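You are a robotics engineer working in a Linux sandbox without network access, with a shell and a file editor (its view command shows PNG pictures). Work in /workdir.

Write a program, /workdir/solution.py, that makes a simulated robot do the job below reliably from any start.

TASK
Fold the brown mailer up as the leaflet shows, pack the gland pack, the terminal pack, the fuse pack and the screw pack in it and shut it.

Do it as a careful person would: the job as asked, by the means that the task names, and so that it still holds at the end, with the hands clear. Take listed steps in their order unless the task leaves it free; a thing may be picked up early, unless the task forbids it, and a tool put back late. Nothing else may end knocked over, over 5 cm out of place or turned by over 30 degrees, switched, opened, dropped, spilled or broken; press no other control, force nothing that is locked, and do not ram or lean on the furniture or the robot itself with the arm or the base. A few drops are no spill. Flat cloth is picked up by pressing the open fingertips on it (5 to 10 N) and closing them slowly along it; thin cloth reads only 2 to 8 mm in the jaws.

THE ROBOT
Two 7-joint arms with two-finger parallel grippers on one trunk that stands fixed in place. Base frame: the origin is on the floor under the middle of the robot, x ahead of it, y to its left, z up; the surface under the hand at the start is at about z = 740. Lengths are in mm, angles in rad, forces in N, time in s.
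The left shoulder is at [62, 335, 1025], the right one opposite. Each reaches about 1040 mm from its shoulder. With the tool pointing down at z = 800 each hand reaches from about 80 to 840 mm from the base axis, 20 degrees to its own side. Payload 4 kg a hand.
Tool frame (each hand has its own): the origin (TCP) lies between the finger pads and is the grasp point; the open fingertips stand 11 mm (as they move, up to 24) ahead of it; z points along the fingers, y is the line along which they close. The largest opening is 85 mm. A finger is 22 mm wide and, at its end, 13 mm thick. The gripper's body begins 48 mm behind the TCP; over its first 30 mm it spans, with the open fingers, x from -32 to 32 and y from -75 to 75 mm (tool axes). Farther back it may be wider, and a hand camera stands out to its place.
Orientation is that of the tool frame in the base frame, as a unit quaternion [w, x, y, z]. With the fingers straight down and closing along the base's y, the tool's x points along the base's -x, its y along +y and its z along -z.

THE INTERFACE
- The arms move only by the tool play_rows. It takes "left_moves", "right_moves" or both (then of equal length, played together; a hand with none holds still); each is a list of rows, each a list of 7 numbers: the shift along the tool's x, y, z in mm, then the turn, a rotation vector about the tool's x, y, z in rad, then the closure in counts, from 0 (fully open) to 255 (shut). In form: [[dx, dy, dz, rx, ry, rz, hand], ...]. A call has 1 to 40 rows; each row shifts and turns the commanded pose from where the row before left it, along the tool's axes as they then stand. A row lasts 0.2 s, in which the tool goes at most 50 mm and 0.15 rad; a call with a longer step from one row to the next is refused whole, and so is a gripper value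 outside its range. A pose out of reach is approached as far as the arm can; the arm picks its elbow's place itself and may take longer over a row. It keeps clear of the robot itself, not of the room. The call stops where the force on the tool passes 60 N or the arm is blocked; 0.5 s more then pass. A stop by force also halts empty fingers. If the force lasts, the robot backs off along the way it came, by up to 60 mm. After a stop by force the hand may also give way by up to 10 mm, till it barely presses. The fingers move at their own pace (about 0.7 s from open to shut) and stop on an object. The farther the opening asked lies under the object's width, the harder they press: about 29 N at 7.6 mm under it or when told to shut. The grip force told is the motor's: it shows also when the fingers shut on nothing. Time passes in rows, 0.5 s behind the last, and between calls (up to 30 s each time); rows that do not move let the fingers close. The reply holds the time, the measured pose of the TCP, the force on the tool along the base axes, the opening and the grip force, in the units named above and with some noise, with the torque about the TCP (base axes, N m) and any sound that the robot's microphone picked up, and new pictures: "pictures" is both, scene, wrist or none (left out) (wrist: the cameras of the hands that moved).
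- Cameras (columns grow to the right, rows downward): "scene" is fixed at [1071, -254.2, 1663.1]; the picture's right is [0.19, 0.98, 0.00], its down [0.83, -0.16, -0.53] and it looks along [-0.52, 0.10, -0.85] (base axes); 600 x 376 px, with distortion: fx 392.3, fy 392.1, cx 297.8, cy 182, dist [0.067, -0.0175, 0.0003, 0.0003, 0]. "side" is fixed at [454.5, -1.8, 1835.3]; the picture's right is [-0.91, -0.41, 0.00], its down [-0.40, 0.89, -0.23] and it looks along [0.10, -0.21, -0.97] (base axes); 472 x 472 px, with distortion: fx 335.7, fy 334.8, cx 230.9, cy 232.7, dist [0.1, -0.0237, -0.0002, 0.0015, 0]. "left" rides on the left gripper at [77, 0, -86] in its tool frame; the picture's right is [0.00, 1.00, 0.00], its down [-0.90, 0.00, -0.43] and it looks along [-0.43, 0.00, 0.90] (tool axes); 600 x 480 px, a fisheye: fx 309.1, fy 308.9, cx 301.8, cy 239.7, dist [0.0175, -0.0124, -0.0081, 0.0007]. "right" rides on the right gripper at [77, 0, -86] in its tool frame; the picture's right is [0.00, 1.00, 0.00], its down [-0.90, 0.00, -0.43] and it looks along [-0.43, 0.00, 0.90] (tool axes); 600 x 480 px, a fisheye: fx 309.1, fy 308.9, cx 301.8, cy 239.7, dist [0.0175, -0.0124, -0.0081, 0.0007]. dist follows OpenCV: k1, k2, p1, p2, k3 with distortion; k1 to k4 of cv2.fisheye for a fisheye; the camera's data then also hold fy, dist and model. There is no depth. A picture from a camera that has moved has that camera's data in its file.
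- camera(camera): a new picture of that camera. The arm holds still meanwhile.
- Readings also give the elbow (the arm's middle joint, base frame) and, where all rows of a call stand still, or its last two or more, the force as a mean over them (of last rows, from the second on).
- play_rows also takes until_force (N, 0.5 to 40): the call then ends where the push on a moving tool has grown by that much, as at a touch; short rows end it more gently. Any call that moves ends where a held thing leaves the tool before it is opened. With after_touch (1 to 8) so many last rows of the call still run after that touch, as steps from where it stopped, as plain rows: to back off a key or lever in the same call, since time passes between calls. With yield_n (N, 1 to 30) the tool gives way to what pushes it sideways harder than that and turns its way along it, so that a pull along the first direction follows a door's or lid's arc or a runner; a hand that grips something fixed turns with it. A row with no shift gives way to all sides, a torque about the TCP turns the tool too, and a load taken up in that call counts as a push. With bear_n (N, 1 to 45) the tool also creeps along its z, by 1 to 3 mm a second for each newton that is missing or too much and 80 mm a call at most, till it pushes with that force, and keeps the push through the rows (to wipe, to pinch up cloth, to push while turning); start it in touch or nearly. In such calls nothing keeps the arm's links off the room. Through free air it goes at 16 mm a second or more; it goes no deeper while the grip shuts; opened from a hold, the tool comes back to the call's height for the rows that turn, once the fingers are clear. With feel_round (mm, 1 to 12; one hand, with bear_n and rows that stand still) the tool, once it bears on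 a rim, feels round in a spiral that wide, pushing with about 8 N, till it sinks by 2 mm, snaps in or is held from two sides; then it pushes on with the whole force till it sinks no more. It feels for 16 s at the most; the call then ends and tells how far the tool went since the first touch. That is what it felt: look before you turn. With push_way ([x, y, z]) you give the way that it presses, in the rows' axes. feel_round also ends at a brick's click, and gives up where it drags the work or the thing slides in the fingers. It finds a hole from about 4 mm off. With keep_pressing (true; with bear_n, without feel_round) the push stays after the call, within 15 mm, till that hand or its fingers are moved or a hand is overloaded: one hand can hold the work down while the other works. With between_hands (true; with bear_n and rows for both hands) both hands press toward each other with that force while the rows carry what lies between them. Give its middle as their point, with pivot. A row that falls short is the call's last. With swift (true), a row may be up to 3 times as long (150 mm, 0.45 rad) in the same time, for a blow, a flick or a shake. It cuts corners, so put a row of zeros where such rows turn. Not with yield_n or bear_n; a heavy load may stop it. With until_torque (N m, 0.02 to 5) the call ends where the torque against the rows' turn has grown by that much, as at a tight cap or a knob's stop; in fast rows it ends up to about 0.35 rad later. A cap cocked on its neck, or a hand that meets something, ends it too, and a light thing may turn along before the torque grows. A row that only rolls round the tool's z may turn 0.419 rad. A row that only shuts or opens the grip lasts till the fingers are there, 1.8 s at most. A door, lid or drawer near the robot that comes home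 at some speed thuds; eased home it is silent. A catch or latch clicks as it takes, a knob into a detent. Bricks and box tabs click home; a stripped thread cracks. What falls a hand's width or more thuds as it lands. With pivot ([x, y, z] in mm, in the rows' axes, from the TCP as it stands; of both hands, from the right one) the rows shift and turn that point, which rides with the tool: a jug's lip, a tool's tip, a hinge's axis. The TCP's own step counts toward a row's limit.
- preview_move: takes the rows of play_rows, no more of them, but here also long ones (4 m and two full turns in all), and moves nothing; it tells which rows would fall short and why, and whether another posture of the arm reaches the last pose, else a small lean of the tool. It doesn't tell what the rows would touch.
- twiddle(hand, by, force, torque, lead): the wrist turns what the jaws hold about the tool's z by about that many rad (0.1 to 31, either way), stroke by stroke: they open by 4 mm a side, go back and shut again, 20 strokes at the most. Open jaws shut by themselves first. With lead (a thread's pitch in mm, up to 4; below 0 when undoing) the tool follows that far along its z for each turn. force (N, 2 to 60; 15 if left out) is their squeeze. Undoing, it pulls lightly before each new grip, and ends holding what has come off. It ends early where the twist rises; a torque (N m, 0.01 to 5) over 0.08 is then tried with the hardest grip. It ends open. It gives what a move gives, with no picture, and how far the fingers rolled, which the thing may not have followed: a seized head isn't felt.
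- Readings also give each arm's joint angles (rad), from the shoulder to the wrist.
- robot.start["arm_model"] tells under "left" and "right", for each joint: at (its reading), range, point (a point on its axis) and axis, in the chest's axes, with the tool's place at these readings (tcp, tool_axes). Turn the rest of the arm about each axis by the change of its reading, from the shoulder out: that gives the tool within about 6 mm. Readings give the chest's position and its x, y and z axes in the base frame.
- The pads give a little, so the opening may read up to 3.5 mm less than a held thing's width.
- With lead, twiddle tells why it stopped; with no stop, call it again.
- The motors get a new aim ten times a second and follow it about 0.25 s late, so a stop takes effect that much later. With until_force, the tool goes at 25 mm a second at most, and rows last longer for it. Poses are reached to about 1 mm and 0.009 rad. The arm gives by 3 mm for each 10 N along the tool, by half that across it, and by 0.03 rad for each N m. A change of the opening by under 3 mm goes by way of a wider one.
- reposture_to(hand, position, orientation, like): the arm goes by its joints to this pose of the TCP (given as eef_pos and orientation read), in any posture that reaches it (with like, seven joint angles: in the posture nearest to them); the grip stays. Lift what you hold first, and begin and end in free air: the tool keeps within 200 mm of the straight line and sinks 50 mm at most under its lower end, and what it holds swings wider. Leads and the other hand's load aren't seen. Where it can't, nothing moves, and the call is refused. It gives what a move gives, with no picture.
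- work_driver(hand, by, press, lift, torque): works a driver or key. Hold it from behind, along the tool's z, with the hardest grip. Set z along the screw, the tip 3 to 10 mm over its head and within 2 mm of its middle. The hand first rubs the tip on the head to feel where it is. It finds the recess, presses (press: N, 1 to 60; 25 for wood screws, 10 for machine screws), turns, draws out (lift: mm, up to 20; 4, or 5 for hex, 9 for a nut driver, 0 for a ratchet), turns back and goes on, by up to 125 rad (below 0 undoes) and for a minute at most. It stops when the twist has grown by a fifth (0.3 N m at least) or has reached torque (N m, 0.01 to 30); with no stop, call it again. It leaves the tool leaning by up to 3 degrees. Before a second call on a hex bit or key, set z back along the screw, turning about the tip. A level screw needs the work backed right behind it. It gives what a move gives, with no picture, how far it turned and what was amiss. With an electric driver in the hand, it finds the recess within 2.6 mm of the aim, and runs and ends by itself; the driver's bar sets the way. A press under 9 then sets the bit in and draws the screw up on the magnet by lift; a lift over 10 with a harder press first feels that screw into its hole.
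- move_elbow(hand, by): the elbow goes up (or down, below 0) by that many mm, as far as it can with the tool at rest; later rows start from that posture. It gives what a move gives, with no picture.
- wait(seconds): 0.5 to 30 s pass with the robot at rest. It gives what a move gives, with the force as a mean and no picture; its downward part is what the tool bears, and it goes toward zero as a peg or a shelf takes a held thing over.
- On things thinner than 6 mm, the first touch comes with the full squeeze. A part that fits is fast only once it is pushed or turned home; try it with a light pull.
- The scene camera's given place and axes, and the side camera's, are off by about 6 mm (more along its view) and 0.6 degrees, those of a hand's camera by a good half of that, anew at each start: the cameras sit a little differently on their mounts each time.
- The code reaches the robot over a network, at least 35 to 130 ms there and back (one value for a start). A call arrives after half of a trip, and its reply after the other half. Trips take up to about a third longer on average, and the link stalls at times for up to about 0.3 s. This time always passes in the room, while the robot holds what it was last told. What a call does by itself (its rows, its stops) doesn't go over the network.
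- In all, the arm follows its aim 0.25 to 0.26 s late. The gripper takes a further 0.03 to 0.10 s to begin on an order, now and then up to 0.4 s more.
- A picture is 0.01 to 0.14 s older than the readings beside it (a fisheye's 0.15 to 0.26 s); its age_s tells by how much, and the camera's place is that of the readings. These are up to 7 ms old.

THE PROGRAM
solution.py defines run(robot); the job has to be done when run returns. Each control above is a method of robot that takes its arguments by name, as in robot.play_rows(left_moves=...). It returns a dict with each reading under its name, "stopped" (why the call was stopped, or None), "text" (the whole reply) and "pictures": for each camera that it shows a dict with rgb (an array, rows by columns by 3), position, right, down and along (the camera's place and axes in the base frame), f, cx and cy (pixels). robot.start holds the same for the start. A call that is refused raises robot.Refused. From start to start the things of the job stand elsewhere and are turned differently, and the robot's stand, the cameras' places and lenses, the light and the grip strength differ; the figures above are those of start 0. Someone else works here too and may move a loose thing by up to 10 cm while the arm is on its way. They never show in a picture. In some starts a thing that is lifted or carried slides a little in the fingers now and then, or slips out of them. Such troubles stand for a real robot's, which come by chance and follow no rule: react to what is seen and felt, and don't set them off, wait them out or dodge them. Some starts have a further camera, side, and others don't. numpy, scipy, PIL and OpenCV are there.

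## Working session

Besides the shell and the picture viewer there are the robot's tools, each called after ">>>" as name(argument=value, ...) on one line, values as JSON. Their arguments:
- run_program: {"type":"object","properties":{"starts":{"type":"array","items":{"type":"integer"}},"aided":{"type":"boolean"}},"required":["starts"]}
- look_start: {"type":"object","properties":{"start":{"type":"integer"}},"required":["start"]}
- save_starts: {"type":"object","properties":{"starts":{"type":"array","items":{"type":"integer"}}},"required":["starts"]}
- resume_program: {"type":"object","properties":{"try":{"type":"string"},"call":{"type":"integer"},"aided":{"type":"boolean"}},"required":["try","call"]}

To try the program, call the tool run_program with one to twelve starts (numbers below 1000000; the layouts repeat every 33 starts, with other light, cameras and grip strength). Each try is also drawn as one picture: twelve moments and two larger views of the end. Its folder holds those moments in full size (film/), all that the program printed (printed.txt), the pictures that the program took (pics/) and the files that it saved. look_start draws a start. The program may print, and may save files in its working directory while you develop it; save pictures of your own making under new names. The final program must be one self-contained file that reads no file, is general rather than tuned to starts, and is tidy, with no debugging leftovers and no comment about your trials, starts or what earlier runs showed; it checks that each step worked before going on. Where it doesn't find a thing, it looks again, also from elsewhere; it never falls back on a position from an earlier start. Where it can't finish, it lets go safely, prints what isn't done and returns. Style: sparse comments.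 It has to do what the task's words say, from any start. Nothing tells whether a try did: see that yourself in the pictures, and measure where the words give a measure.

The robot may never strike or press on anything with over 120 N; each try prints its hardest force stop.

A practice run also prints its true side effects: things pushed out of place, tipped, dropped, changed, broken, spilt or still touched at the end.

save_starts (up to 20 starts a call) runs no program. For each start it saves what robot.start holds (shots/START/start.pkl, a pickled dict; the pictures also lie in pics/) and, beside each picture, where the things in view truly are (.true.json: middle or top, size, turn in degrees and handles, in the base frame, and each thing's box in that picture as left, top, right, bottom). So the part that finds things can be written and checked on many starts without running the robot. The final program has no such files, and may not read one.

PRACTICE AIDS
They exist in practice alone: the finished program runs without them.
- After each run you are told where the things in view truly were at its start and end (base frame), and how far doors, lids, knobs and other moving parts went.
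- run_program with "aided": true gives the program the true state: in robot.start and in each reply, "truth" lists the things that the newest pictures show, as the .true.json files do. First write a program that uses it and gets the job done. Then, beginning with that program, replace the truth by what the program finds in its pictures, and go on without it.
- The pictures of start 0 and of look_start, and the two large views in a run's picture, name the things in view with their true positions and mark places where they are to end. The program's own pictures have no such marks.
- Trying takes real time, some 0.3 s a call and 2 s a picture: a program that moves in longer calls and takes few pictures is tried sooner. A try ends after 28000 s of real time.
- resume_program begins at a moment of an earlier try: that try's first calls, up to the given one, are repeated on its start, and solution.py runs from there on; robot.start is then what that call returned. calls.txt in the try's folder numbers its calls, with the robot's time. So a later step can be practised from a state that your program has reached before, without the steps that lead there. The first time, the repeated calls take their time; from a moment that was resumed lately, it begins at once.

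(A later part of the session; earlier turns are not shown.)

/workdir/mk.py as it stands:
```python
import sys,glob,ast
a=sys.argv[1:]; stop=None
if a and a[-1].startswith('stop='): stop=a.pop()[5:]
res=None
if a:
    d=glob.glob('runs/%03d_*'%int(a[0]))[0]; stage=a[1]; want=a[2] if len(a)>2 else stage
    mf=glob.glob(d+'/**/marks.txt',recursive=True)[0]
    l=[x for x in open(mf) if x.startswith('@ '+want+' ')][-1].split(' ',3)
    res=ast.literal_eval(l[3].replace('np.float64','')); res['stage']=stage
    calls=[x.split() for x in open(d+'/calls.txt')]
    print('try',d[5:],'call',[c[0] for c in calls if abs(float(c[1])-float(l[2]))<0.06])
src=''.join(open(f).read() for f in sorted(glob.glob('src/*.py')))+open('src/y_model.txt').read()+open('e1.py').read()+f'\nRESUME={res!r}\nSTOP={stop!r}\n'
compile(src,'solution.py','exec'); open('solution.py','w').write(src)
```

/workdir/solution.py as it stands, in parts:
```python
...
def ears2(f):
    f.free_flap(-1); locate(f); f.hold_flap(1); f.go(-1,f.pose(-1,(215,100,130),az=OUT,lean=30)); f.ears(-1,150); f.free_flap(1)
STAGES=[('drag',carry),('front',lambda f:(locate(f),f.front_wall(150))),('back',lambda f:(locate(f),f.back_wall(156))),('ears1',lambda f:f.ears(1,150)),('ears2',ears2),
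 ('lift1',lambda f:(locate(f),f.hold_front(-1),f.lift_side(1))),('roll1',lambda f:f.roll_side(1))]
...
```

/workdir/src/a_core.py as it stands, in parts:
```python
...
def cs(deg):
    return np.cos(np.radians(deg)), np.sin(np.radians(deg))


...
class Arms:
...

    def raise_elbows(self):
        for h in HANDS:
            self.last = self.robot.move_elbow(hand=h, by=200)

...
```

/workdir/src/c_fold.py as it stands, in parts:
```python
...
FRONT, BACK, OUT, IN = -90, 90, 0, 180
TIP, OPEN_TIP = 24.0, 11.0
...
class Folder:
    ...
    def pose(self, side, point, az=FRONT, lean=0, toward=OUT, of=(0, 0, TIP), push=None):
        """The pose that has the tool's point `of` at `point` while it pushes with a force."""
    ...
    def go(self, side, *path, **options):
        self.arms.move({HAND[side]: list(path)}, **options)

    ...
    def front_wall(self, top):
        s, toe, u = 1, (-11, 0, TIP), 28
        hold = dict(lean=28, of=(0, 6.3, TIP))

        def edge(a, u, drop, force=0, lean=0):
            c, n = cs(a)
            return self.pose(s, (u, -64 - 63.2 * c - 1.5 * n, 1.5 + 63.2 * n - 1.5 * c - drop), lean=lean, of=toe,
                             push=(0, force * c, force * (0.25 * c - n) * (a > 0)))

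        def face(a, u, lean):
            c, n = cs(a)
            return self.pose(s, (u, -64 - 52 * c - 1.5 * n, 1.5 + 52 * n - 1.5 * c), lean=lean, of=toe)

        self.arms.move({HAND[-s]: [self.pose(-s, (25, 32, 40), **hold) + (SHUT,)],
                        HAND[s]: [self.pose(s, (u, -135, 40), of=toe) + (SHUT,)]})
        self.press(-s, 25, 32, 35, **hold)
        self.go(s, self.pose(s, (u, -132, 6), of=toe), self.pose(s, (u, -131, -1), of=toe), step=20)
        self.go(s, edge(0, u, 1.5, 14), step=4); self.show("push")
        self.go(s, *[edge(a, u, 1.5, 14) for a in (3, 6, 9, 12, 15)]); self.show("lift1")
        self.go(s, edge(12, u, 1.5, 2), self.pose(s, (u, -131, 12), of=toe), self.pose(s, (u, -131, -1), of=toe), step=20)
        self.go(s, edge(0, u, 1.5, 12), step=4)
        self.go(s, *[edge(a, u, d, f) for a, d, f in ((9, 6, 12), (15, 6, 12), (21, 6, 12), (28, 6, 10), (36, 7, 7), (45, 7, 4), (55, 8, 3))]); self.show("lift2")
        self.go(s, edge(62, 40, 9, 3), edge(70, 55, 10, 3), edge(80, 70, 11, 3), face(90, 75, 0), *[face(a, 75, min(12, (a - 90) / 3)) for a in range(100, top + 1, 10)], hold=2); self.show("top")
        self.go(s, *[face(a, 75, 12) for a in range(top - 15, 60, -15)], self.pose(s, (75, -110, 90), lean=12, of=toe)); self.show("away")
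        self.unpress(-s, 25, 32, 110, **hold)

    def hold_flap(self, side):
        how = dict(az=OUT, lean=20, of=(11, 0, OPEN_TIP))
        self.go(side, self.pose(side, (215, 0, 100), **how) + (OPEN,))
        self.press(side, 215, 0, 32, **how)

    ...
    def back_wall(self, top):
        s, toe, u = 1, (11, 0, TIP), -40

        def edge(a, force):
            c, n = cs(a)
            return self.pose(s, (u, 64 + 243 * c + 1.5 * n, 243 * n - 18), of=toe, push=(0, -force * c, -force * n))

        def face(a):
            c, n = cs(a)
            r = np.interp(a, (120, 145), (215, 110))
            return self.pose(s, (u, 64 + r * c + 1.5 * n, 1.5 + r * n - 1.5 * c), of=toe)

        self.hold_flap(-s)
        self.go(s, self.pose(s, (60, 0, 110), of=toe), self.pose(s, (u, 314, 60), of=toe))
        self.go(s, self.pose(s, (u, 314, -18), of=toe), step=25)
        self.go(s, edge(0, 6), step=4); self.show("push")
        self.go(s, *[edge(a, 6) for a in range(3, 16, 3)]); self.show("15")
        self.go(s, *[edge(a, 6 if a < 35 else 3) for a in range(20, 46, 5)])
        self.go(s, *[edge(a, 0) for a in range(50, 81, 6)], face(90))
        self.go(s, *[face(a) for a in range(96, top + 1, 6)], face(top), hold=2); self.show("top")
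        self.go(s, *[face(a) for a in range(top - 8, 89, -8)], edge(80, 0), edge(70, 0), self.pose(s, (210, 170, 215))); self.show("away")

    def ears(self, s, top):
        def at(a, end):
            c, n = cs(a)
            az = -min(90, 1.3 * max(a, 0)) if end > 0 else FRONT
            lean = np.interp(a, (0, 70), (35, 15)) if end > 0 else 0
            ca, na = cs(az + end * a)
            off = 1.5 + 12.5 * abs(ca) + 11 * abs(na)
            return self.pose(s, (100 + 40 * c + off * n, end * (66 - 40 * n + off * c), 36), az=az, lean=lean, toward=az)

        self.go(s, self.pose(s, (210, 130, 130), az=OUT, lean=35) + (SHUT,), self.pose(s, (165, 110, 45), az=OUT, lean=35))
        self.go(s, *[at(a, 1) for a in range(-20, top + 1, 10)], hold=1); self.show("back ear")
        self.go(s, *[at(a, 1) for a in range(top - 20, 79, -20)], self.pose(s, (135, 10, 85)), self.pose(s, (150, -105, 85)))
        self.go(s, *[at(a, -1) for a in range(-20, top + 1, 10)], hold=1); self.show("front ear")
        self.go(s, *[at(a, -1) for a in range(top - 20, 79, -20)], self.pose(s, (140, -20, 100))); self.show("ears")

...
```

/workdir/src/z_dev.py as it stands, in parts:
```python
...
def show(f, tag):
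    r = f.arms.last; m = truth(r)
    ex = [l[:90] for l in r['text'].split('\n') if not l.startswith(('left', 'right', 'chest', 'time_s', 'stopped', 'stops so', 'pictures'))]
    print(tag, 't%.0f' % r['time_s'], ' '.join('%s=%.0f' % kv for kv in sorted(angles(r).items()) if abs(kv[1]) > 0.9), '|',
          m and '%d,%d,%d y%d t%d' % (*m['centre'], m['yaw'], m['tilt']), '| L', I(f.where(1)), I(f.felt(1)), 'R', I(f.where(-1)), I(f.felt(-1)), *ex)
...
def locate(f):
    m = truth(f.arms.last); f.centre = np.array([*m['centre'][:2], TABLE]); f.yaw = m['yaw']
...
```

>>> resume_program(try="018_start13", call=1, aided=true)

```text
start 13: the program ran to its end; ended at 120 s after 51 calls; force stops 0; side effects: none; picture: runs/023_start13/film.png
truly, at the start (base frame, mm): brown mailer middle [675.0, 100.0, 741.0], turned 97.0 degrees; gland pack middle [732.0, 377.0, 751.0], turned -51.0 degrees; brown mailer inside top [671.0, 100.0, 743.0], turned 97.0 degrees; terminal pack middle [564.0, -339.0, 750.0], turned 5.0 degrees; fuse pack middle [528.0, 341.0, 749.0], turned -80.0 degrees; screw pack middle [600.0, -181.0, 749.0], turned -57.0 degrees; brown mailer right inner wall middle [650.0, 303.0, 741.0], turned to 0.0 degrees (shut 90.0, open 0.0); brown mailer right back ear middle [566.0, 216.0, 741.0], turned to 0.0 degrees (shut 90.0, open 0.0); brown mailer left lid wing middle [501.0, -38.0, 741.0], turned to 0.0 degrees (shut 90.0, open 0.0); brown mailer right wall top middle [654.0, 269.0, 741.0], turned to 0.0 degrees (shut 90.0, open 0.0); brown mailer right lid wing middle [471.0, 191.0, 741.0], turned to 0.0 degrees (shut 90.0, open 0.0); brown mailer left back ear middle [598.0, -39.0, 741.0], turned to 0.0 degrees (shut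 90.0, open 0.0); brown mailer right outer wall middle [658.0, 234.0, 741.0], turned to 0.0 degrees (shut 90.0, open 0.0); brown mailer left inner wall middle [701.0, -102.0, 741.0], turned to 0.0 degrees (shut 90.0, open 0.0); brown mailer left wall top middle [697.0, -68.0, 741.0], turned to 0.0 degrees (shut 90.0, open 0.0); brown mailer left outer wall middle [692.0, -34.0, 741.0], turned to 0.0 degrees (shut 90.0, open 0.0)
truly, at the end (base frame, mm): brown mailer middle [511.0, 1.0, 741.0], turned 89.0 degrees; gland pack middle [732.0, 377.0, 751.0], turned -51.0 degrees; brown mailer inside top [507.0, 1.0, 743.0], turned 89.0 degrees; terminal pack middle [564.0, -339.0, 750.0], turned 5.0 degrees; fuse pack middle [528.0, 341.0, 749.0], turned -80.0 degrees; screw pack middle [479.0, -253.0, 749.0], turned 1.0 degrees; brown mailer right inner wall middle [515.0, 205.0, 741.0], turned to 0.4 degrees (shut 90.0, open 0.0); brown mailer left back ear middle [457.0, -108.0, 780.0], turned to 70.2 degrees (shut 90.0, open 0.0); brown mailer right wall top middle [514.0, 171.0, 742.0], turned to -0.4 degrees (shut 90.0, open 0.0); brown mailer left lid wing middle [408.0, -113.0, 862.0], turned to -0.5 degrees (shut 90.0, open 0.0); brown mailer left outer wall middle [508.0, -134.0, 742.0], turned to 0.1 degrees (shut 90.0, open 0.0); brown mailer left wall top middle [508.0, -169.0, 742.0], turned to -0.4 degrees (shut 90.0, open 0.0); brown mailer right back ear middle [462.0, 111.0, 780.0], turned to 70.2 degrees (shut 90.0, open 0.0); brown mailer right outer wall middle [513.0, 136.0, 742.0], turned to 0.0 degrees (shut 90.0, open 0.0); brown mailer left front ear middle [602.0, -129.0, 749.0], turned to 0.1 degrees (shut 90.0, open 0.0); brown mailer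 right lid wing middle [412.0, 118.0, 862.0], turned to -0.7 degrees (shut 90.0, open 0.0)
truly, parts that move: brown mailer right inner wall turns from 90 (shut) to 0 (open) degrees: 0 at the start, 0 to 0.6 on the way, 0.4 at the end; brown mailer right back ear turns from 90 (shut) to 0 (open) degrees: 0 at the start, -0.8 to 138 on the way, 70.2 at the end; brown mailer left lid wing turns from 90 (shut) to 0 (open) degrees: 0 at the start, -0.5 to 0.1 on the way, -0.5 at the end; brown mailer right wall top turns from 90 (shut) to 0 (open) degrees: 0 at the start, -0.6 to 0 on the way, -0.4 at the end; brown mailer right lid wing turns from 90 (shut) to 0 (open) degrees: 0 at the start, -0.8 to 0 on the way, -0.7 at the end; brown mailer left back ear turns from 90 (shut) to 0 (open) degrees: 0 at the start, -5.2 to 137.8 on the way, 70.2 at the end; brown mailer right outer wall turns from 90 (shut) to 0 (open) degrees: 0 at the start, -0.2 to 0.2 on the way, 0 at the end; brown mailer left inner wall turns from 90 (shut) to 0 (open) degrees: 0 at the start, 0 to 0.5 on the way, 0.4 at the end
-- drag
down t13  | 675,100,741 y97 t0 | L (181.6 -84.5 0.0) (1.0 0.7 1.5) R (181.3 84.9 -0.3) (0.6 -0.6 3.2)
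turn t15  | 677,102,742 y99 t0 | L (182.1 -73.2 0.0) (-1.2 -2.4 3.2) R (180.3 73.2 -0.1) (0.9 2.4 4.8)
squeeze t17  | 678,98,741 y99 t0 | L (177.5 -72.6 0.1) (10.5 -1.3 4.7) R (175.8 71.9 0.1) (9.3 3.7 6.7)
carry t19  | 679,59,742 y98 t0 | L (179.6 -76.4 0.1) (12.2 -3.6 5.1) R (172.1 72.5 -0.2) (6.4 3.4 6.0)
carry t22  | 511,56,742 y90 t0 | L (177.7 -74.5 0.1) (13.2 -5.0 2.2) R (174.5 72.2 0.1) (12.0 0.8 7.0)
carry t25  | 511,5,742 y89 t0 | L (180.7 -74.3 0.2) (14.1 -4.3 3.4) R (170.7 73.6 -0.1) (7.7 4.9 11.1)
off t26 rBE=1 | 511,0,742 y88 t0 | L (176.5 -77.4 50.4) (0.9 0.5 -0.1) R (175.8 78.4 49.6) (0.1 -0.6 0.0)
-- front
push t35  | 511,0,741 y88 t0 | L (29.5 -137.5 0.2) (-1.9 -11.9 0.8) R (31.0 32.6 3.6) (6.4 3.4 41.9)
lift1 t37 F=12 | 510,1,741 y89 t0 | L (30.4 -135.3 13.7) (-0.1 -10.9 -1.1) R (30.7 33.0 3.8) (6.8 3.3 42.4)
lift2 t42 F=15 | 509,2,741 y89 t0 | L (29.2 -110.4 43.6) (-0.7 -0.1 0.3) R (30.2 33.8 3.8) (4.6 3.3 42.4)
top t45 F=15 rBE=1 | 509,2,741 y89 t0 | L (74.8 -29.8 29.3) (0.1 0.1 -0.3) R (30.2 33.7 3.8) (4.7 3.9 42.0)
away t47 F=15 | 509,2,741 y89 t0 | L (73.7 -121.1 90.9) (-1.2 0.7 -0.3) R (30.1 33.7 3.8) (5.3 3.8 42.2)
-- back
push t60  | 510,1,742 y89 t0 | L (-38.7 318.8 -17.7) (0.4 4.8 -0.1) R (200.1 1.2 -6.6) (0.4 4.0 29.1)
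15 t61 B=7 L=8 T=2 | 511,1,742 y89 t0 | L (-38.0 310.6 43.4) (2.5 6.6 1.9) R (200.3 1.0 -6.8) (0.8 2.4 29.7)
top t68 B=139 F=15 L=36 lBE=-5 | 511,1,741 y89 t0 | L (-41.8 -25.5 48.8) (-1.3 -0.1 4.1) R (200.3 1.0 -6.8) (0.6 2.6 30.3)
away t72 B=70 F=15 | 511,1,742 y89 t0 | L (212.2 171.4 218.2) (1.8 -0.1 0.3) R (200.3 0.9 -6.8) (1.3 2.9 30.8)
-- ears1
back ear t82 B=68 L=14 rBE=138 | 511,1,742 y89 t0 | L (75.1 31.8 37.0) (0.4 -0.4 0.7) R (200.3 0.9 -6.8) (0.0 2.8 30.2)
front ear t89 F=15 rBE=70 | 511,1,742 y89 t0 | L (74.3 -29.7 37.2) (0.0 -0.8 0.8) R (200.3 0.9 -6.8) (0.7 3.0 30.6)
ears t92 rBE=70 | 511,1,742 y89 t0 | L (138.9 -19.5 100.5) (0.4 -0.2 0.7) R (200.2 0.9 -6.8) (0.3 2.4 29.6)
-- ears2
back ear t109 B=69 L=13 lBE=138 rBE=70 | 511,1,742 y89 t0 | L (200.0 -0.1 -6.8) (2.2 3.2 30.1) R (73.9 32.0 36.5) (1.0 -0.4 -0.2)
front ear t117 F=15 lBE=70 rBE=70 | 511,1,742 y89 t0 | L (200.0 -0.2 -6.9) (2.3 3.1 30.7) R (74.7 -30.0 36.5) (0.3 -0.8 -0.6)
ears t119 lBE=70 rBE=70 | 511,1,742 y89 t0 | L (200.0 -0.1 -6.9) (2.3 3.2 29.0) R (140.6 -18.0 100.0) (0.5 0.3 0.9)
-- lift1
```

```bash
cd /workdir
cp e1.py e_main.py
cat > e1.py <<'E'
def test(f):
    s=1
    def at(a, end=1):
        c, n = cs(a)
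        az = -min(90, 1.3 * max(a, 0)); lean = np.interp(a, (0, 70), (35, 15))
        ca, na = cs(az + end * a); off = 1.5 + 12.5 * abs(ca) + 11 * abs(na)
        return f.pose(s, (100 + 40 * c + off * n, end * (74 - 40 * n + off * c), 44), az=az, lean=lean, toward=az)
    f.go(s, f.pose(s, (210, 130, 130), az=OUT, lean=35), f.pose(s, (165, 115, 45), az=OUT, lean=35))
    f.go(s, *[at(a) for a in range(-20, 91, 10)], hold=1); f.show('90')
    f.go(s, *[at(a) for a in range(80, 9, -10)], hold=1); f.show('back')
    f.go(s, *[at(a) for a in range(20, 91, 10)], hold=1); f.arms.last=f.arms.robot.wait(seconds=12); f.show('90 dwell')
    f.go(s, *[at(a) for a in range(80, 9, -10)], hold=1); f.show('back')
    for k in range(3):
        f.go(s, *[at(a) for a in range(20, 91, 14)], *[at(a) for a in range(80, 9, -14)], hold=1); f.show('cycle')
    f.go(s, *[at(a) for a in range(20, 141, 10)], hold=1); f.show('140')
    f.go(s, *[at(a) for a in range(130, 39, -10)], hold=1); f.show('back')
    f.go(s, *[at(a) for a in range(50, 171, 10)], hold=3); f.show('170')
    f.go(s, *[at(a) for a in range(160, 39, -10)], hold=1); f.show('back')
STAGES=[('ears1',test)]
E
python3 mk.py 23 ears1
```

```text
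try 023_start13 call ['36']
```

>>> resume_program(try="023_start13", call=36, aided=true)

```text
start 13: the program ran to its end; ended at 140 s after 13 calls; force stops 0; side effects: kit box left inner is still touched; picture: runs/024_start13/film.png
truly, at the start (base frame, mm): brown mailer middle [675.0, 100.0, 741.0], turned 97.0 degrees; gland pack middle [732.0, 377.0, 751.0], turned -51.0 degrees; brown mailer inside top [671.0, 100.0, 743.0], turned 97.0 degrees; terminal pack middle [564.0, -339.0, 750.0], turned 5.0 degrees; fuse pack middle [528.0, 341.0, 749.0], turned -80.0 degrees; screw pack middle [600.0, -181.0, 749.0], turned -57.0 degrees; brown mailer right inner wall middle [650.0, 303.0, 741.0], turned to 0.0 degrees (shut 90.0, open 0.0); brown mailer right back ear middle [566.0, 216.0, 741.0], turned to 0.0 degrees (shut 90.0, open 0.0); brown mailer left lid wing middle [501.0, -38.0, 741.0], turned to 0.0 degrees (shut 90.0, open 0.0); brown mailer right wall top middle [654.0, 269.0, 741.0], turned to 0.0 degrees (shut 90.0, open 0.0); brown mailer right lid wing middle [471.0, 191.0, 741.0], turned to 0.0 degrees (shut 90.0, open 0.0); brown mailer left back ear middle [598.0, -39.0, 741.0], turned to 0.0 degrees (shut 90.0, open 0.0); brown mailer right outer wall middle [658.0, 234.0, 741.0], turned to 0.0 degrees (shut 90.0, open 0.0); brown mailer left inner wall middle [701.0, -102.0, 741.0], turned to 0.0 degrees (shut 90.0, open 0.0); brown mailer left wall top middle [697.0, -68.0, 741.0], turned to 0.0 degrees (shut 90.0, open 0.0); brown mailer left outer wall middle [692.0, -34.0, 741.0], turned to 0.0 degrees (shut 90.0, open 0.0)
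truly, at the end (base frame, mm): brown mailer middle [509.0, 5.0, 742.0], turned 90.0 degrees; gland pack middle [732.0, 377.0, 751.0], turned -51.0 degrees; brown mailer inside top [505.0, 5.0, 743.0], turned 90.0 degrees; terminal pack middle [564.0, -339.0, 750.0], turned 5.0 degrees; fuse pack middle [528.0, 341.0, 749.0], turned -80.0 degrees; screw pack middle [519.0, -250.0, 749.0], turned -5.0 degrees; brown mailer left inner wall middle [509.0, -199.0, 741.0], turned to 0.4 degrees (shut 90.0, open 0.0); brown mailer left wall top middle [509.0, -165.0, 741.0], turned to -0.4 degrees (shut 90.0, open 0.0); brown mailer right back ear middle [450.0, 110.0, 783.0], turned to 78.9 degrees (shut 90.0, open 0.0); brown mailer left outer wall middle [509.0, -130.0, 742.0], turned to -0.0 degrees (shut 90.0, open 0.0); brown mailer right outer wall middle [510.0, 140.0, 742.0], turned to -0.0 degrees (shut 90.0, open 0.0); brown mailer right wall top middle [510.0, 175.0, 742.0], turned to 0.2 degrees (shut 90.0, open 0.0); brown mailer right lid wing middle [385.0, 120.0, 852.0], turned to 0.7 degrees (shut 90.0, open 0.0); brown mailer right inner wall middle [510.0, 209.0, 742.0], turned to -0.0 degrees (shut 90.0, open 0.0); brown mailer left back ear middle [427.0, -124.0, 766.0], turned to -0.8 degrees (shut 90.0, open 0.0); brown mailer left front ear middle [604.0, -124.0, 743.0], turned to 0.9 degrees (shut 90.0, open 0.0)
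truly, parts that move: brown mailer right inner wall turns from 90 (shut) to 0 (open) degrees: 0 at the start, 0 to 0 on the way, -0 at the end; brown mailer right back ear turns from 90 (shut) to 0 (open) degrees: 0 at the start, -0.9 to 150.7 on the way, 78.9 at the end; brown mailer left lid wing turns from 90 (shut) to 0 (open) degrees: 0 at the start, 0 to 0 on the way, 0 at the end; brown mailer right wall top turns from 90 (shut) to 0 (open) degrees: 0 at the start, 0 to 0.2 on the way, 0.2 at the end; brown mailer right lid wing turns from 90 (shut) to 0 (open) degrees: 0 at the start, 0 to 0.7 on the way, 0.7 at the end; brown mailer left back ear turns from 90 (shut) to 0 (open) degrees: 0 at the start, -4.7 to 0 on the way, -0.8 at the end; brown mailer right outer wall turns from 90 (shut) to 0 (open) degrees: 0 at the start, -0.1 to 0 on the way, -0 at the end; brown mailer left inner wall turns from 90 (shut) to 0 (open) degrees: 0 at the start, 0 to 0.4 on the way, 0.4 at the end
-- ears1
90 t81 B=80 rBE=94 | 510,5,742 y90 t0 | L (114.7 33.9 45.0) (0.3 -0.5 1.0) R (201.0 0.6 -6.8) (0.8 3.6 30.5)
back t85 rBE=47 | 510,5,742 y90 t0 | L (143.2 80.8 45.4) (0.1 0.7 0.0) R (201.0 0.6 -6.8) (1.8 3.5 30.1)
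90 dwell t101 B=69 rBE=94 | 510,5,742 y90 t0 | L (114.5 33.9 44.1) (0.6 0.2 -0.1) R (201.1 0.5 -6.8) (1.0 3.1 30.2)
back t105 rBE=55 | 510,5,742 y90 t0 | L (142.3 80.7 45.0) (0.2 0.6 0.3) R (201.1 0.5 -6.8) (0.7 4.0 29.7)
cycle t111 rBE=55 | 510,5,742 y90 t0 | L (142.6 80.9 44.9) (-0.1 -0.2 -0.1) R (201.1 0.5 -6.8) (0.9 2.5 30.6)
cycle t118 rBE=55 | 510,5,742 y90 t0 | L (142.4 81.4 44.7) (0.3 -0.3 0.6) R (200.9 0.4 -6.8) (1.2 3.2 30.5)
cycle t124 rBE=55 | 510,5,742 y90 t0 | L (142.3 80.9 44.5) (-1.0 -0.6 -0.2) R (200.9 0.4 -6.9) (0.9 3.0 30.5)
140 t128 B=62 L=15 rBE=131 | 510,5,742 y90 t0 | L (80.3 34.0 44.2) (-0.1 -0.3 0.7) R (200.9 0.4 -6.9) (0.3 2.3 29.4)
back t132 rBE=66 | 510,5,742 y90 t0 | L (140.3 59.1 43.9) (0.1 0.1 0.4) R (200.9 0.4 -6.9) (0.4 3.5 30.2)
170 t136 B=54 L=15 rBE=151 | 510,5,742 y90 t0 | L (63.6 52.2 44.3) (0.3 -0.5 0.2) R (200.9 0.4 -6.9) (0.6 2.6 29.8)
back t140 rBE=79 | 509,5,742 y90 t0 | L (141.8 59.6 43.9) (-0.7 0.1 0.6) R (200.9 0.4 -6.9) (1.5 2.6 28.8)
```

```bash
cd /workdir
cp e_main.py e1.py
python3 - <<'E'
s=open('src/c_fold.py').read()
a=s.index("        self.go(s, *[edge(a, u, 1.5, 14)"); b=s.index("        self.go(s, edge(62, 40")
s=s[:a]+'''        self.go(s, *[edge(a, u, 1.5, 14) for a in (3, 6, 9, 13, 17, 21, 25, 29)]); self.show("lift1")
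        self.go(s, edge(27, u, 1.5, 2), self.pose(s, (u, -133, 24), of=toe), self.pose(s, (u, -131, 0), of=toe), step=20); self.show("rel")
        self.go(s, edge(0, u, 1.5, 12), step=4)
        self.go(s, *[edge(a, u, d, f) for a, d, f in ((9, 7, 12), (15, 7, 12), (21, 7, 12), (28, 7, 12), (35, 7, 12), (42, 7, 11), (48, 10, 7), (55, 12, 4))]); self.show("lift2")
'''+s[b:]
s=s.replace("edge(62, 40, 9, 3), edge(70, 55, 10, 3), edge(80, 70, 11, 3)","edge(62, 40, 12, 3), edge(70, 55, 12, 3), edge(80, 70, 12, 3)")
s=s.replace('''hold=2); self.show("top")
        self.go(s, *[face(a, 75, 12)''','''hold=2); self.show("top")
        self.arms.wait(8)
        self.go(s, *[face(a, 75, 12)''')
s=s.replace('''        def face(a):
            c, n = cs(a)
            r = np.interp(a, (120, 145), (215, 110))
''','''        def face(a, r=215):
            c, n = cs(a)
''')
a=s.index("        self.go(s, *[face(a) for a in range(96"); b=s.index("    def ears")
s=s[:a]+'''        self.go(s, *[face(a) for a in range(96, 133, 6)], face(134, 170), face(131, 110), face(129, 54), face(top, 54), hold=2); self.show("top")
        self.arms.wait(15); self.show("dwell")
        self.go(s, face(128, 54), face(126, 110), face(124, 215), *[face(a) for a in range(116, 89, -8)], edge(80, 0), edge(70, 0), self.pose(s, (210, 170, 215))); self.show("away")

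'''+s[b:]
open('src/c_fold.py','w').write(s)
s=open('src/a_core.py').read()
s=s.replace('''    def raise_elbows''','''    def wait(self, seconds):
        self.last = self.robot.wait(seconds=seconds)

    def raise_elbows''')
open('src/a_core.py','w').write(s)
s=open('e1.py').read()
s=s.replace("front_wall(150)","front_wall(130)").replace("back_wall(156)","back_wall(138)").replace("f.ears(1,150)","f.ears(1,160)").replace("f.ears(-1,150)","f.ears(-1,160)")
open('e1.py','w').write(s)
E
python3 mk.py 23 front
```

```text
try 023_start13 call ['13']
```

>>> resume_program(try="023_start13", call=13, aided=true)

```text
start 13: the program ran to its end; ended at 182 s after 64 calls; force stops 0; side effects: kit box front is still touched; kit box right front ear is still touched; picture: runs/025_start13/film.png
truly, at the start (base frame, mm): brown mailer middle [675.0, 100.0, 741.0], turned 97.0 degrees; gland pack middle [732.0, 377.0, 751.0], turned -51.0 degrees; brown mailer inside top [671.0, 100.0, 743.0], turned 97.0 degrees; terminal pack middle [564.0, -339.0, 750.0], turned 5.0 degrees; fuse pack middle [528.0, 341.0, 749.0], turned -80.0 degrees; screw pack middle [600.0, -181.0, 749.0], turned -57.0 degrees; brown mailer right inner wall middle [650.0, 303.0, 741.0], turned to 0.0 degrees (shut 90.0, open 0.0); brown mailer right back ear middle [566.0, 216.0, 741.0], turned to 0.0 degrees (shut 90.0, open 0.0); brown mailer left lid wing middle [501.0, -38.0, 741.0], turned to 0.0 degrees (shut 90.0, open 0.0); brown mailer right wall top middle [654.0, 269.0, 741.0], turned to 0.0 degrees (shut 90.0, open 0.0); brown mailer right lid wing middle [471.0, 191.0, 741.0], turned to 0.0 degrees (shut 90.0, open 0.0); brown mailer left back ear middle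 [598.0, -39.0, 741.0], turned to 0.0 degrees (shut 90.0, open 0.0); brown mailer right outer wall middle [658.0, 234.0, 741.0], turned to 0.0 degrees (shut 90.0, open 0.0); brown mailer left inner wall middle [701.0, -102.0, 741.0], turned to 0.0 degrees (shut 90.0, open 0.0); brown mailer left wall top middle [697.0, -68.0, 741.0], turned to 0.0 degrees (shut 90.0, open 0.0); brown mailer left outer wall middle [692.0, -34.0, 741.0], turned to 0.0 degrees (shut 90.0, open 0.0)
truly, at the end (base frame, mm): brown mailer middle [503.0, 4.0, 742.0], turned 91.0 degrees; gland pack middle [732.0, 377.0, 751.0], turned -51.0 degrees; brown mailer inside top [499.0, 4.0, 743.0], turned 91.0 degrees; terminal pack middle [564.0, -339.0, 750.0], turned 5.0 degrees; fuse pack middle [528.0, 341.0, 749.0], turned -80.0 degrees; screw pack middle [519.0, -251.0, 749.0], turned -3.0 degrees; brown mailer right front ear middle [536.0, 106.0, 771.0], turned to 85.7 degrees (shut 90.0, open 0.0); brown mailer right back ear middle [454.0, 110.0, 779.0], turned to 75.8 degrees (shut 90.0, open 0.0); brown mailer front wall middle [566.0, 5.0, 773.0], turned to 91.2 degrees (shut 90.0, open 0.0); brown mailer left front ear middle [540.0, -103.0, 771.0], turned to 75.8 degrees (shut 90.0, open 0.0); brown mailer right outer wall middle [501.0, 139.0, 742.0], turned to 0.6 degrees (shut 90.0, open 0.0); brown mailer right wall top middle [501.0, 173.0, 742.0], turned to -0.6 degrees (shut 90.0, open 0.0); brown mailer right lid wing middle [398.0, 117.0, 862.0], turned to -1.3 degrees (shut 90.0, open 0.0); brown mailer left outer wall middle [505.0, -131.0, 742.0], turned to 0.1 degrees (shut 90.0, open 0.0); brown mailer left back ear middle [457.0, -104.0, 779.0], turned to 75.9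 degrees (shut 90.0, open 0.0); brown mailer right inner wall middle [500.0, 208.0, 742.0], turned to -0.6 degrees (shut 90.0, open 0.0)
truly, parts that move: brown mailer right inner wall turns from 90 (shut) to 0 (open) degrees: 0 at the start, -0.8 to 0.7 on the way, -0.6 at the end; brown mailer right back ear turns from 90 (shut) to 0 (open) degrees: 0 at the start, -1.4 to 148.6 on the way, 75.8 at the end; brown mailer left lid wing turns from 90 (shut) to 0 (open) degrees: 0 at the start, -0.6 to 0 on the way, -0.6 at the end; brown mailer right wall top turns from 90 (shut) to 0 (open) degrees: 0 at the start, -0.7 to 1.3 on the way, -0.6 at the end; brown mailer right lid wing turns from 90 (shut) to 0 (open) degrees: 0 at the start, -1.4 to 0 on the way, -1.3 at the end; brown mailer left back ear turns from 90 (shut) to 0 (open) degrees: 0 at the start, -1.4 to 148.4 on the way, 75.9 at the end; brown mailer right outer wall turns from 90 (shut) to 0 (open) degrees: 0 at the start, -0.1 to 0.8 on the way, 0.6 at the end; brown mailer left inner wall turns from 90 (shut) to 0 (open) degrees: 0 at the start, 0 to 0.5 on the way, 0.4 at the end
) R (68.0 -34.9 35.2) (0.0 -0.4 0.7)
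ears t142 lBE=76 lFE=76 rBE=76 rFE=77 | 504,5,742 y91 t0 | L (199.9 0.6 -6.5) (0.9 2.1 28.4) R (140.0 -18.4 100.5) (0.5 -0.5 0.4)
-- lift1
pinch t152 F=90 lBE=76 lFE=76 rBE=76 rFE=77 rLW=-1 | 503,4,742 y91 t0 | L (200.7 -0.5 91.9) (0.9 -0.5 -0.2) R (46.5 -63.2 33.5) (2.1 0.5 11.2)
push t156 F=90 lBE=76 lFE=76 rBE=76 rFE=77 | 503,3,742 y91 t0 | L (243.4 1.3 0.0) (1.2 -0.8 0.6) R (46.9 -63.4 33.0) (0.5 -0.4 10.5)
lift1 t158 F=90 lBE=76 lFE=76 rBE=76 rFE=77 | 503,3,742 y91 t0 | L (237.1 0.1 40.3) (-0.4 0.5 -0.2) R (47.5 -63.4 32.9) (-0.9 -0.9 9.9)
rel t160 B=70 F=90 lBE=76 lFE=76 rFE=77 | 503,3,742 y91 t0 | L (249.6 0.9 0.7) (0.4 -0.7 -0.2) R (47.2 -63.4 32.7) (1.7 -0.7 9.5)
lift2 t164 F=90 lBE=76 lFE=76 rBE=76 rFE=77 rLW=-1 | 503,3,742 y91 t0 | L (169.9 1.4 111.7) (0.3 -0.0 0.0) R (47.1 -63.4 32.5) (-2.6 -1.4 8.5)
rel t166 B=70 F=90 lBE=76 lFE=76 rFE=77 | 503,3,742 y91 t0 | L (270.2 1.5 77.8) (0.1 -0.4 0.4) R (47.1 -63.4 32.4) (0.3 -0.4 8.6)
-- roll1
up t172 F=90 lBE=76 lFE=76 rBE=76 rFE=77 rLW=-1 | 503,3,742 y91 t0 | L (147.1 0.6 114.6) (-0.4 0.0 0.7) R (47.0 -63.3 32.3) (0.3 -0.9 10.0)
45 t175 F=90 L=3 lBE=76 lFE=76 rBE=76 rFE=77 rLW=-1 | 503,4,742 y91 t0 | L (95.2 1.7 101.0) (0.3 -0.8 0.3) R (47.0 -63.2 32.2) (-1.8 -1.2 8.4)
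90 t176 B=70 F=90 lBE=76 lFE=76 rBE=76 rFE=77 rLW=-1 | 503,4,741 y91 t0 | L (88.1 1.4 69.5) (0.7 0.7 0.1) R (47.0 -63.2 32.2) (-0.6 -1.9 8.8)
down t177 B=70 F=90 lBE=76 lFE=76 rBE=76 rFE=77 rLW=-1 | 503,3,742 y91 t0 | L (88.4 0.4 54.6) (0.0 0.5 -1.0) R (47.0 -63.2 32.2) (-0.4 -0.4 9.2)
down t178 B=70 F=91 lBE=76 lFE=76 rBE=76 rFE=87 rLW=-1 | 503,3,742 y91 t0 | L (87.6 2.4 43.0) (0.4 3.9 7.9) R (46.9 -62.5 32.1) (0.4 0.9 7.9)
w30 32.6 t179 B=70 F=91 lBE=76 lFE=76 rBE=76 rFE=98 rLW=-1 | 503,3,742 y91 t0 | L (90.5 1.5 39.1) (0.1 0.8 4.2) R (47.0 -62.9 32.1) (-0.2 -0.2 8.6)
w20 22.7 t180 F=91 lBE=76 lFE=76 rBE=76 rFE=100 rLW=-1 | 503,4,742 y91 t0 | L (94.4 0.8 39.5) (-0.3 2.8 3.9) R (46.8 -63.1 32.0) (-0.5 -0.1 8.8)
w14 18.8 t181 F=91 lBE=76 lFE=76 rBE=76 rFE=94 rLW=-1 | 504,4,741 y91 t0 | L (98.7 1.4 40.4) (0.7 2.4 6.0) R (46.7 -63.0 32.0) (0.0 -0.3 8.0)
TROUBLE stopped in row 4 (left hand): the held thing left the tool; the commanded pose is now the measured one
at t182 F=91 lBE=76 lFE=76 rBE=76 rFE=86 rLW=-1 | 503,4,741 y91 t0 | L (97.9 2.2 46.6) (0.5 5.5 14.0) R (47.0 -62.3 32.1) (-0.1 1.1 8.3)
[0.304, 0.731, -0.271, 1.649, 0.253, 0.791, -0.705] [0.307, 0.833, -0.045, 1.527, -0.459, 0.703, -1.545]
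```

```bash
cd /workdir; head -24 runs/025_start13/printed.txt | cut -c1-170
```

```text
-- front
push t34  | 508,4,741 y90 t0 | L (28.3 -137.8 0.2) (0.5 -14.5 0.7) R (31.3 32.6 3.7) (7.4 3.0 42.6)
lift1 t37 F=27 | 507,5,741 y91 t0 | L (30.0 -129.8 28.7) (-0.2 -12.4 1.4) R (30.9 33.2 3.8) (7.0 3.7 42.2)
rel t38 F=7 | 507,5,741 y91 t0 | L (29.9 -141.4 1.4) (0.0 -0.2 -0.4) R (30.9 33.2 3.8) (8.3 4.0 43.0)
lift2 t42 F=52 | 507,5,741 y91 t0 | L (27.6 -113.1 42.2) (-1.5 -6.7 2.2) R (30.8 33.2 3.8) (5.9 4.4 42.8)
top t44 F=127 | 507,5,741 y91 t0 | L (74.8 -43.1 44.7) (-0.5 -2.7 2.4) R (30.7 33.1 3.8) (6.8 3.7 42.8)
away t55 F=75 | 507,5,741 y91 t0 | L (75.3 -122.6 91.3) (0.5 0.1 0.4) R (30.5 33.1 3.8) (6.0 3.7 43.1)
-- back
push t69 F=75 | 507,5,742 y91 t0 | L (-39.2 319.6 -16.5) (1.1 5.2 -0.3) R (200.2 0.7 -6.8) (0.6 3.3 32.3)
15 t70 F=75 L=9 T=2 | 508,5,742 y90 t0 | L (-38.5 311.1 44.6) (2.0 5.8 1.1) R (200.2 0.5 -6.8) (0.7 3.1 31.4)
top t78 B=135 F=75 L=4 T=1 | 508,5,741 y90 t0 | L (-40.6 30.9 46.4) (0.8 -5.2 10.3) R (200.2 0.5 -6.8) (0.1 2.9 31.4)
dwell t94 B=135 F=75 L=4 T=1 lBE=-1 | 507,5,742 y91 t0 | L (-40.4 38.6 39.6) (0.5 -4.5 8.6) R (200.1 0.5 -6.8) (0.2 2.9 31.4)
away t98 B=78 F=75 lBE=-1 | 508,5,742 y90 t0 | L (212.2 172.8 218.9) (0.3 -0.2 0.6) R (200.1 0.4 -6.8) (0.7 3.3 33.0)
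-- ears1
back ear t107 B=71 L=3 lBE=-1 rBE=149 rLW=-1 | 508,5,742 y90 t0 | L (68.9 37.9 37.0) (-0.1 -0.1 0.3) R (200.1 0.6 -6.8) (0.1 2.2 30.3)
front ear t115 F=70 lBE=-1 rBE=76 rFE=150 rWT=1 | 504,5,742 y91 t0 | L (67.2 -35.4 36.9) (0.7 -0.7 0.0) R (200.3 1.0 -6.9) (1.0 3.5 30.5)
ears t117 lBE=-1 rBE=76 rFE=77 rLW=-1 rWT=1 | 504,5,742 y91 t0 | L (138.9 -18.5 101.4) (0.2 -0.4 0.1) R (200.3 1.0 -6.9) (0.8 2.9 32.1)
-- ears2
back ear t133 B=71 L=3 lBE=148 rBE=76 rFE=77 | 505,5,742 y91 t0 | L (200.0 0.5 -6.5) (0.9 3.5 28.7) R (67.6 37.6 36.5) (0.1 -1.2 0.0)
front ear t140 F=71 lBE=76 lFE=148 rBE=76 rFE=77 | 504,5,742 y91 t0 | L (199.9 0.6 -6.5) (0.3 2.5 28.6) R (68.0 -34.9 35.2) (0.0 -0.4 0.7)
ears t142 lBE=76 lFE=76 rBE=76 rFE=77 | 504,5,742 y91 t0 | L (199.9 0.6 -6.5) (0.9 2.1 28.4) R (140.0 -18.4 100.5) (0.5 -0.5 0.4)
-- lift1
pinch t152 F=90 lBE=76 lFE=76 rBE=76 rFE=77 rLW=-1 | 503,4,742 y91 t0 | L (200.7 -0.5 91.9) (0.9 -0.5 -0.2) R (46.5 -63.2 33.5) (2.1 0.5 11.2)
push t156 F=90 lBE=76 lFE=76 rBE=76 rFE=77 | 503,3,742 y91 t0 | L (243.4 1.3 0.0) (1.2 -0.8 0.6) R (46.9 -63.4 33.0) (0.5 -0.4 10.5)
```

View /workdir/runs/025_start13/film.png

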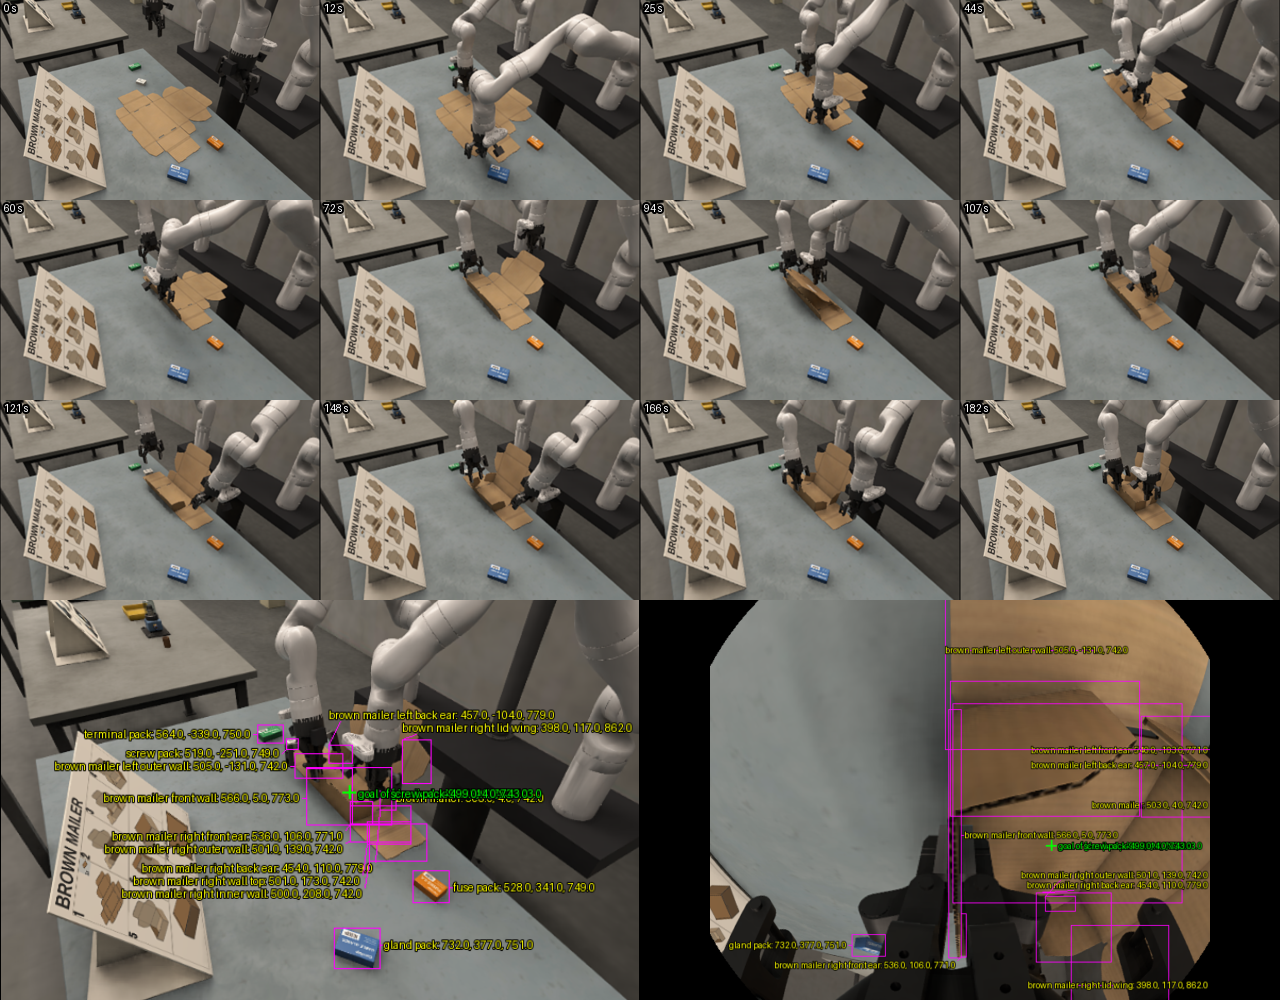

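```bash
cd /workdir; cp e1.py e_main.py; cat > e1.py <<'E'
def test(f):
    s=1; toe=(-11,0,TIP)
    def face(a, u=75, lean=12, r=48):
        c, n = cs(a)
        return f.pose(s, (u, -64 - r * c - 1.5 * n, 1.5 + r * n - 1.5 * c), lean=lean, of=toe)
    locate(f); f.hold_flap(-1); locate(f)
    f.go(s,face(60))
    f.go(s,*[face(a) for a in range(70,131,10)],hold=2); f.show('130')
    for a in (140,150,160):
        f.go(s,face(a),step=5,hold=2); f.show(str(a))
    f.go(s,*[face(a) for a in range(150,59,-10)],hold=2); f.show('back')
    for t in (5,25):
        f.go(s,*[face(a) for a in range(70,161,10)]); f.arms.wait(t); f.show('dwell')
        f.go(s,*[face(a) for a in range(150,59,-10)],hold=2); f.show('back')
STAGES=[('back',test)]
E
python3 mk.py 25 back
```

```text
try 025_start13 call ['26']
```

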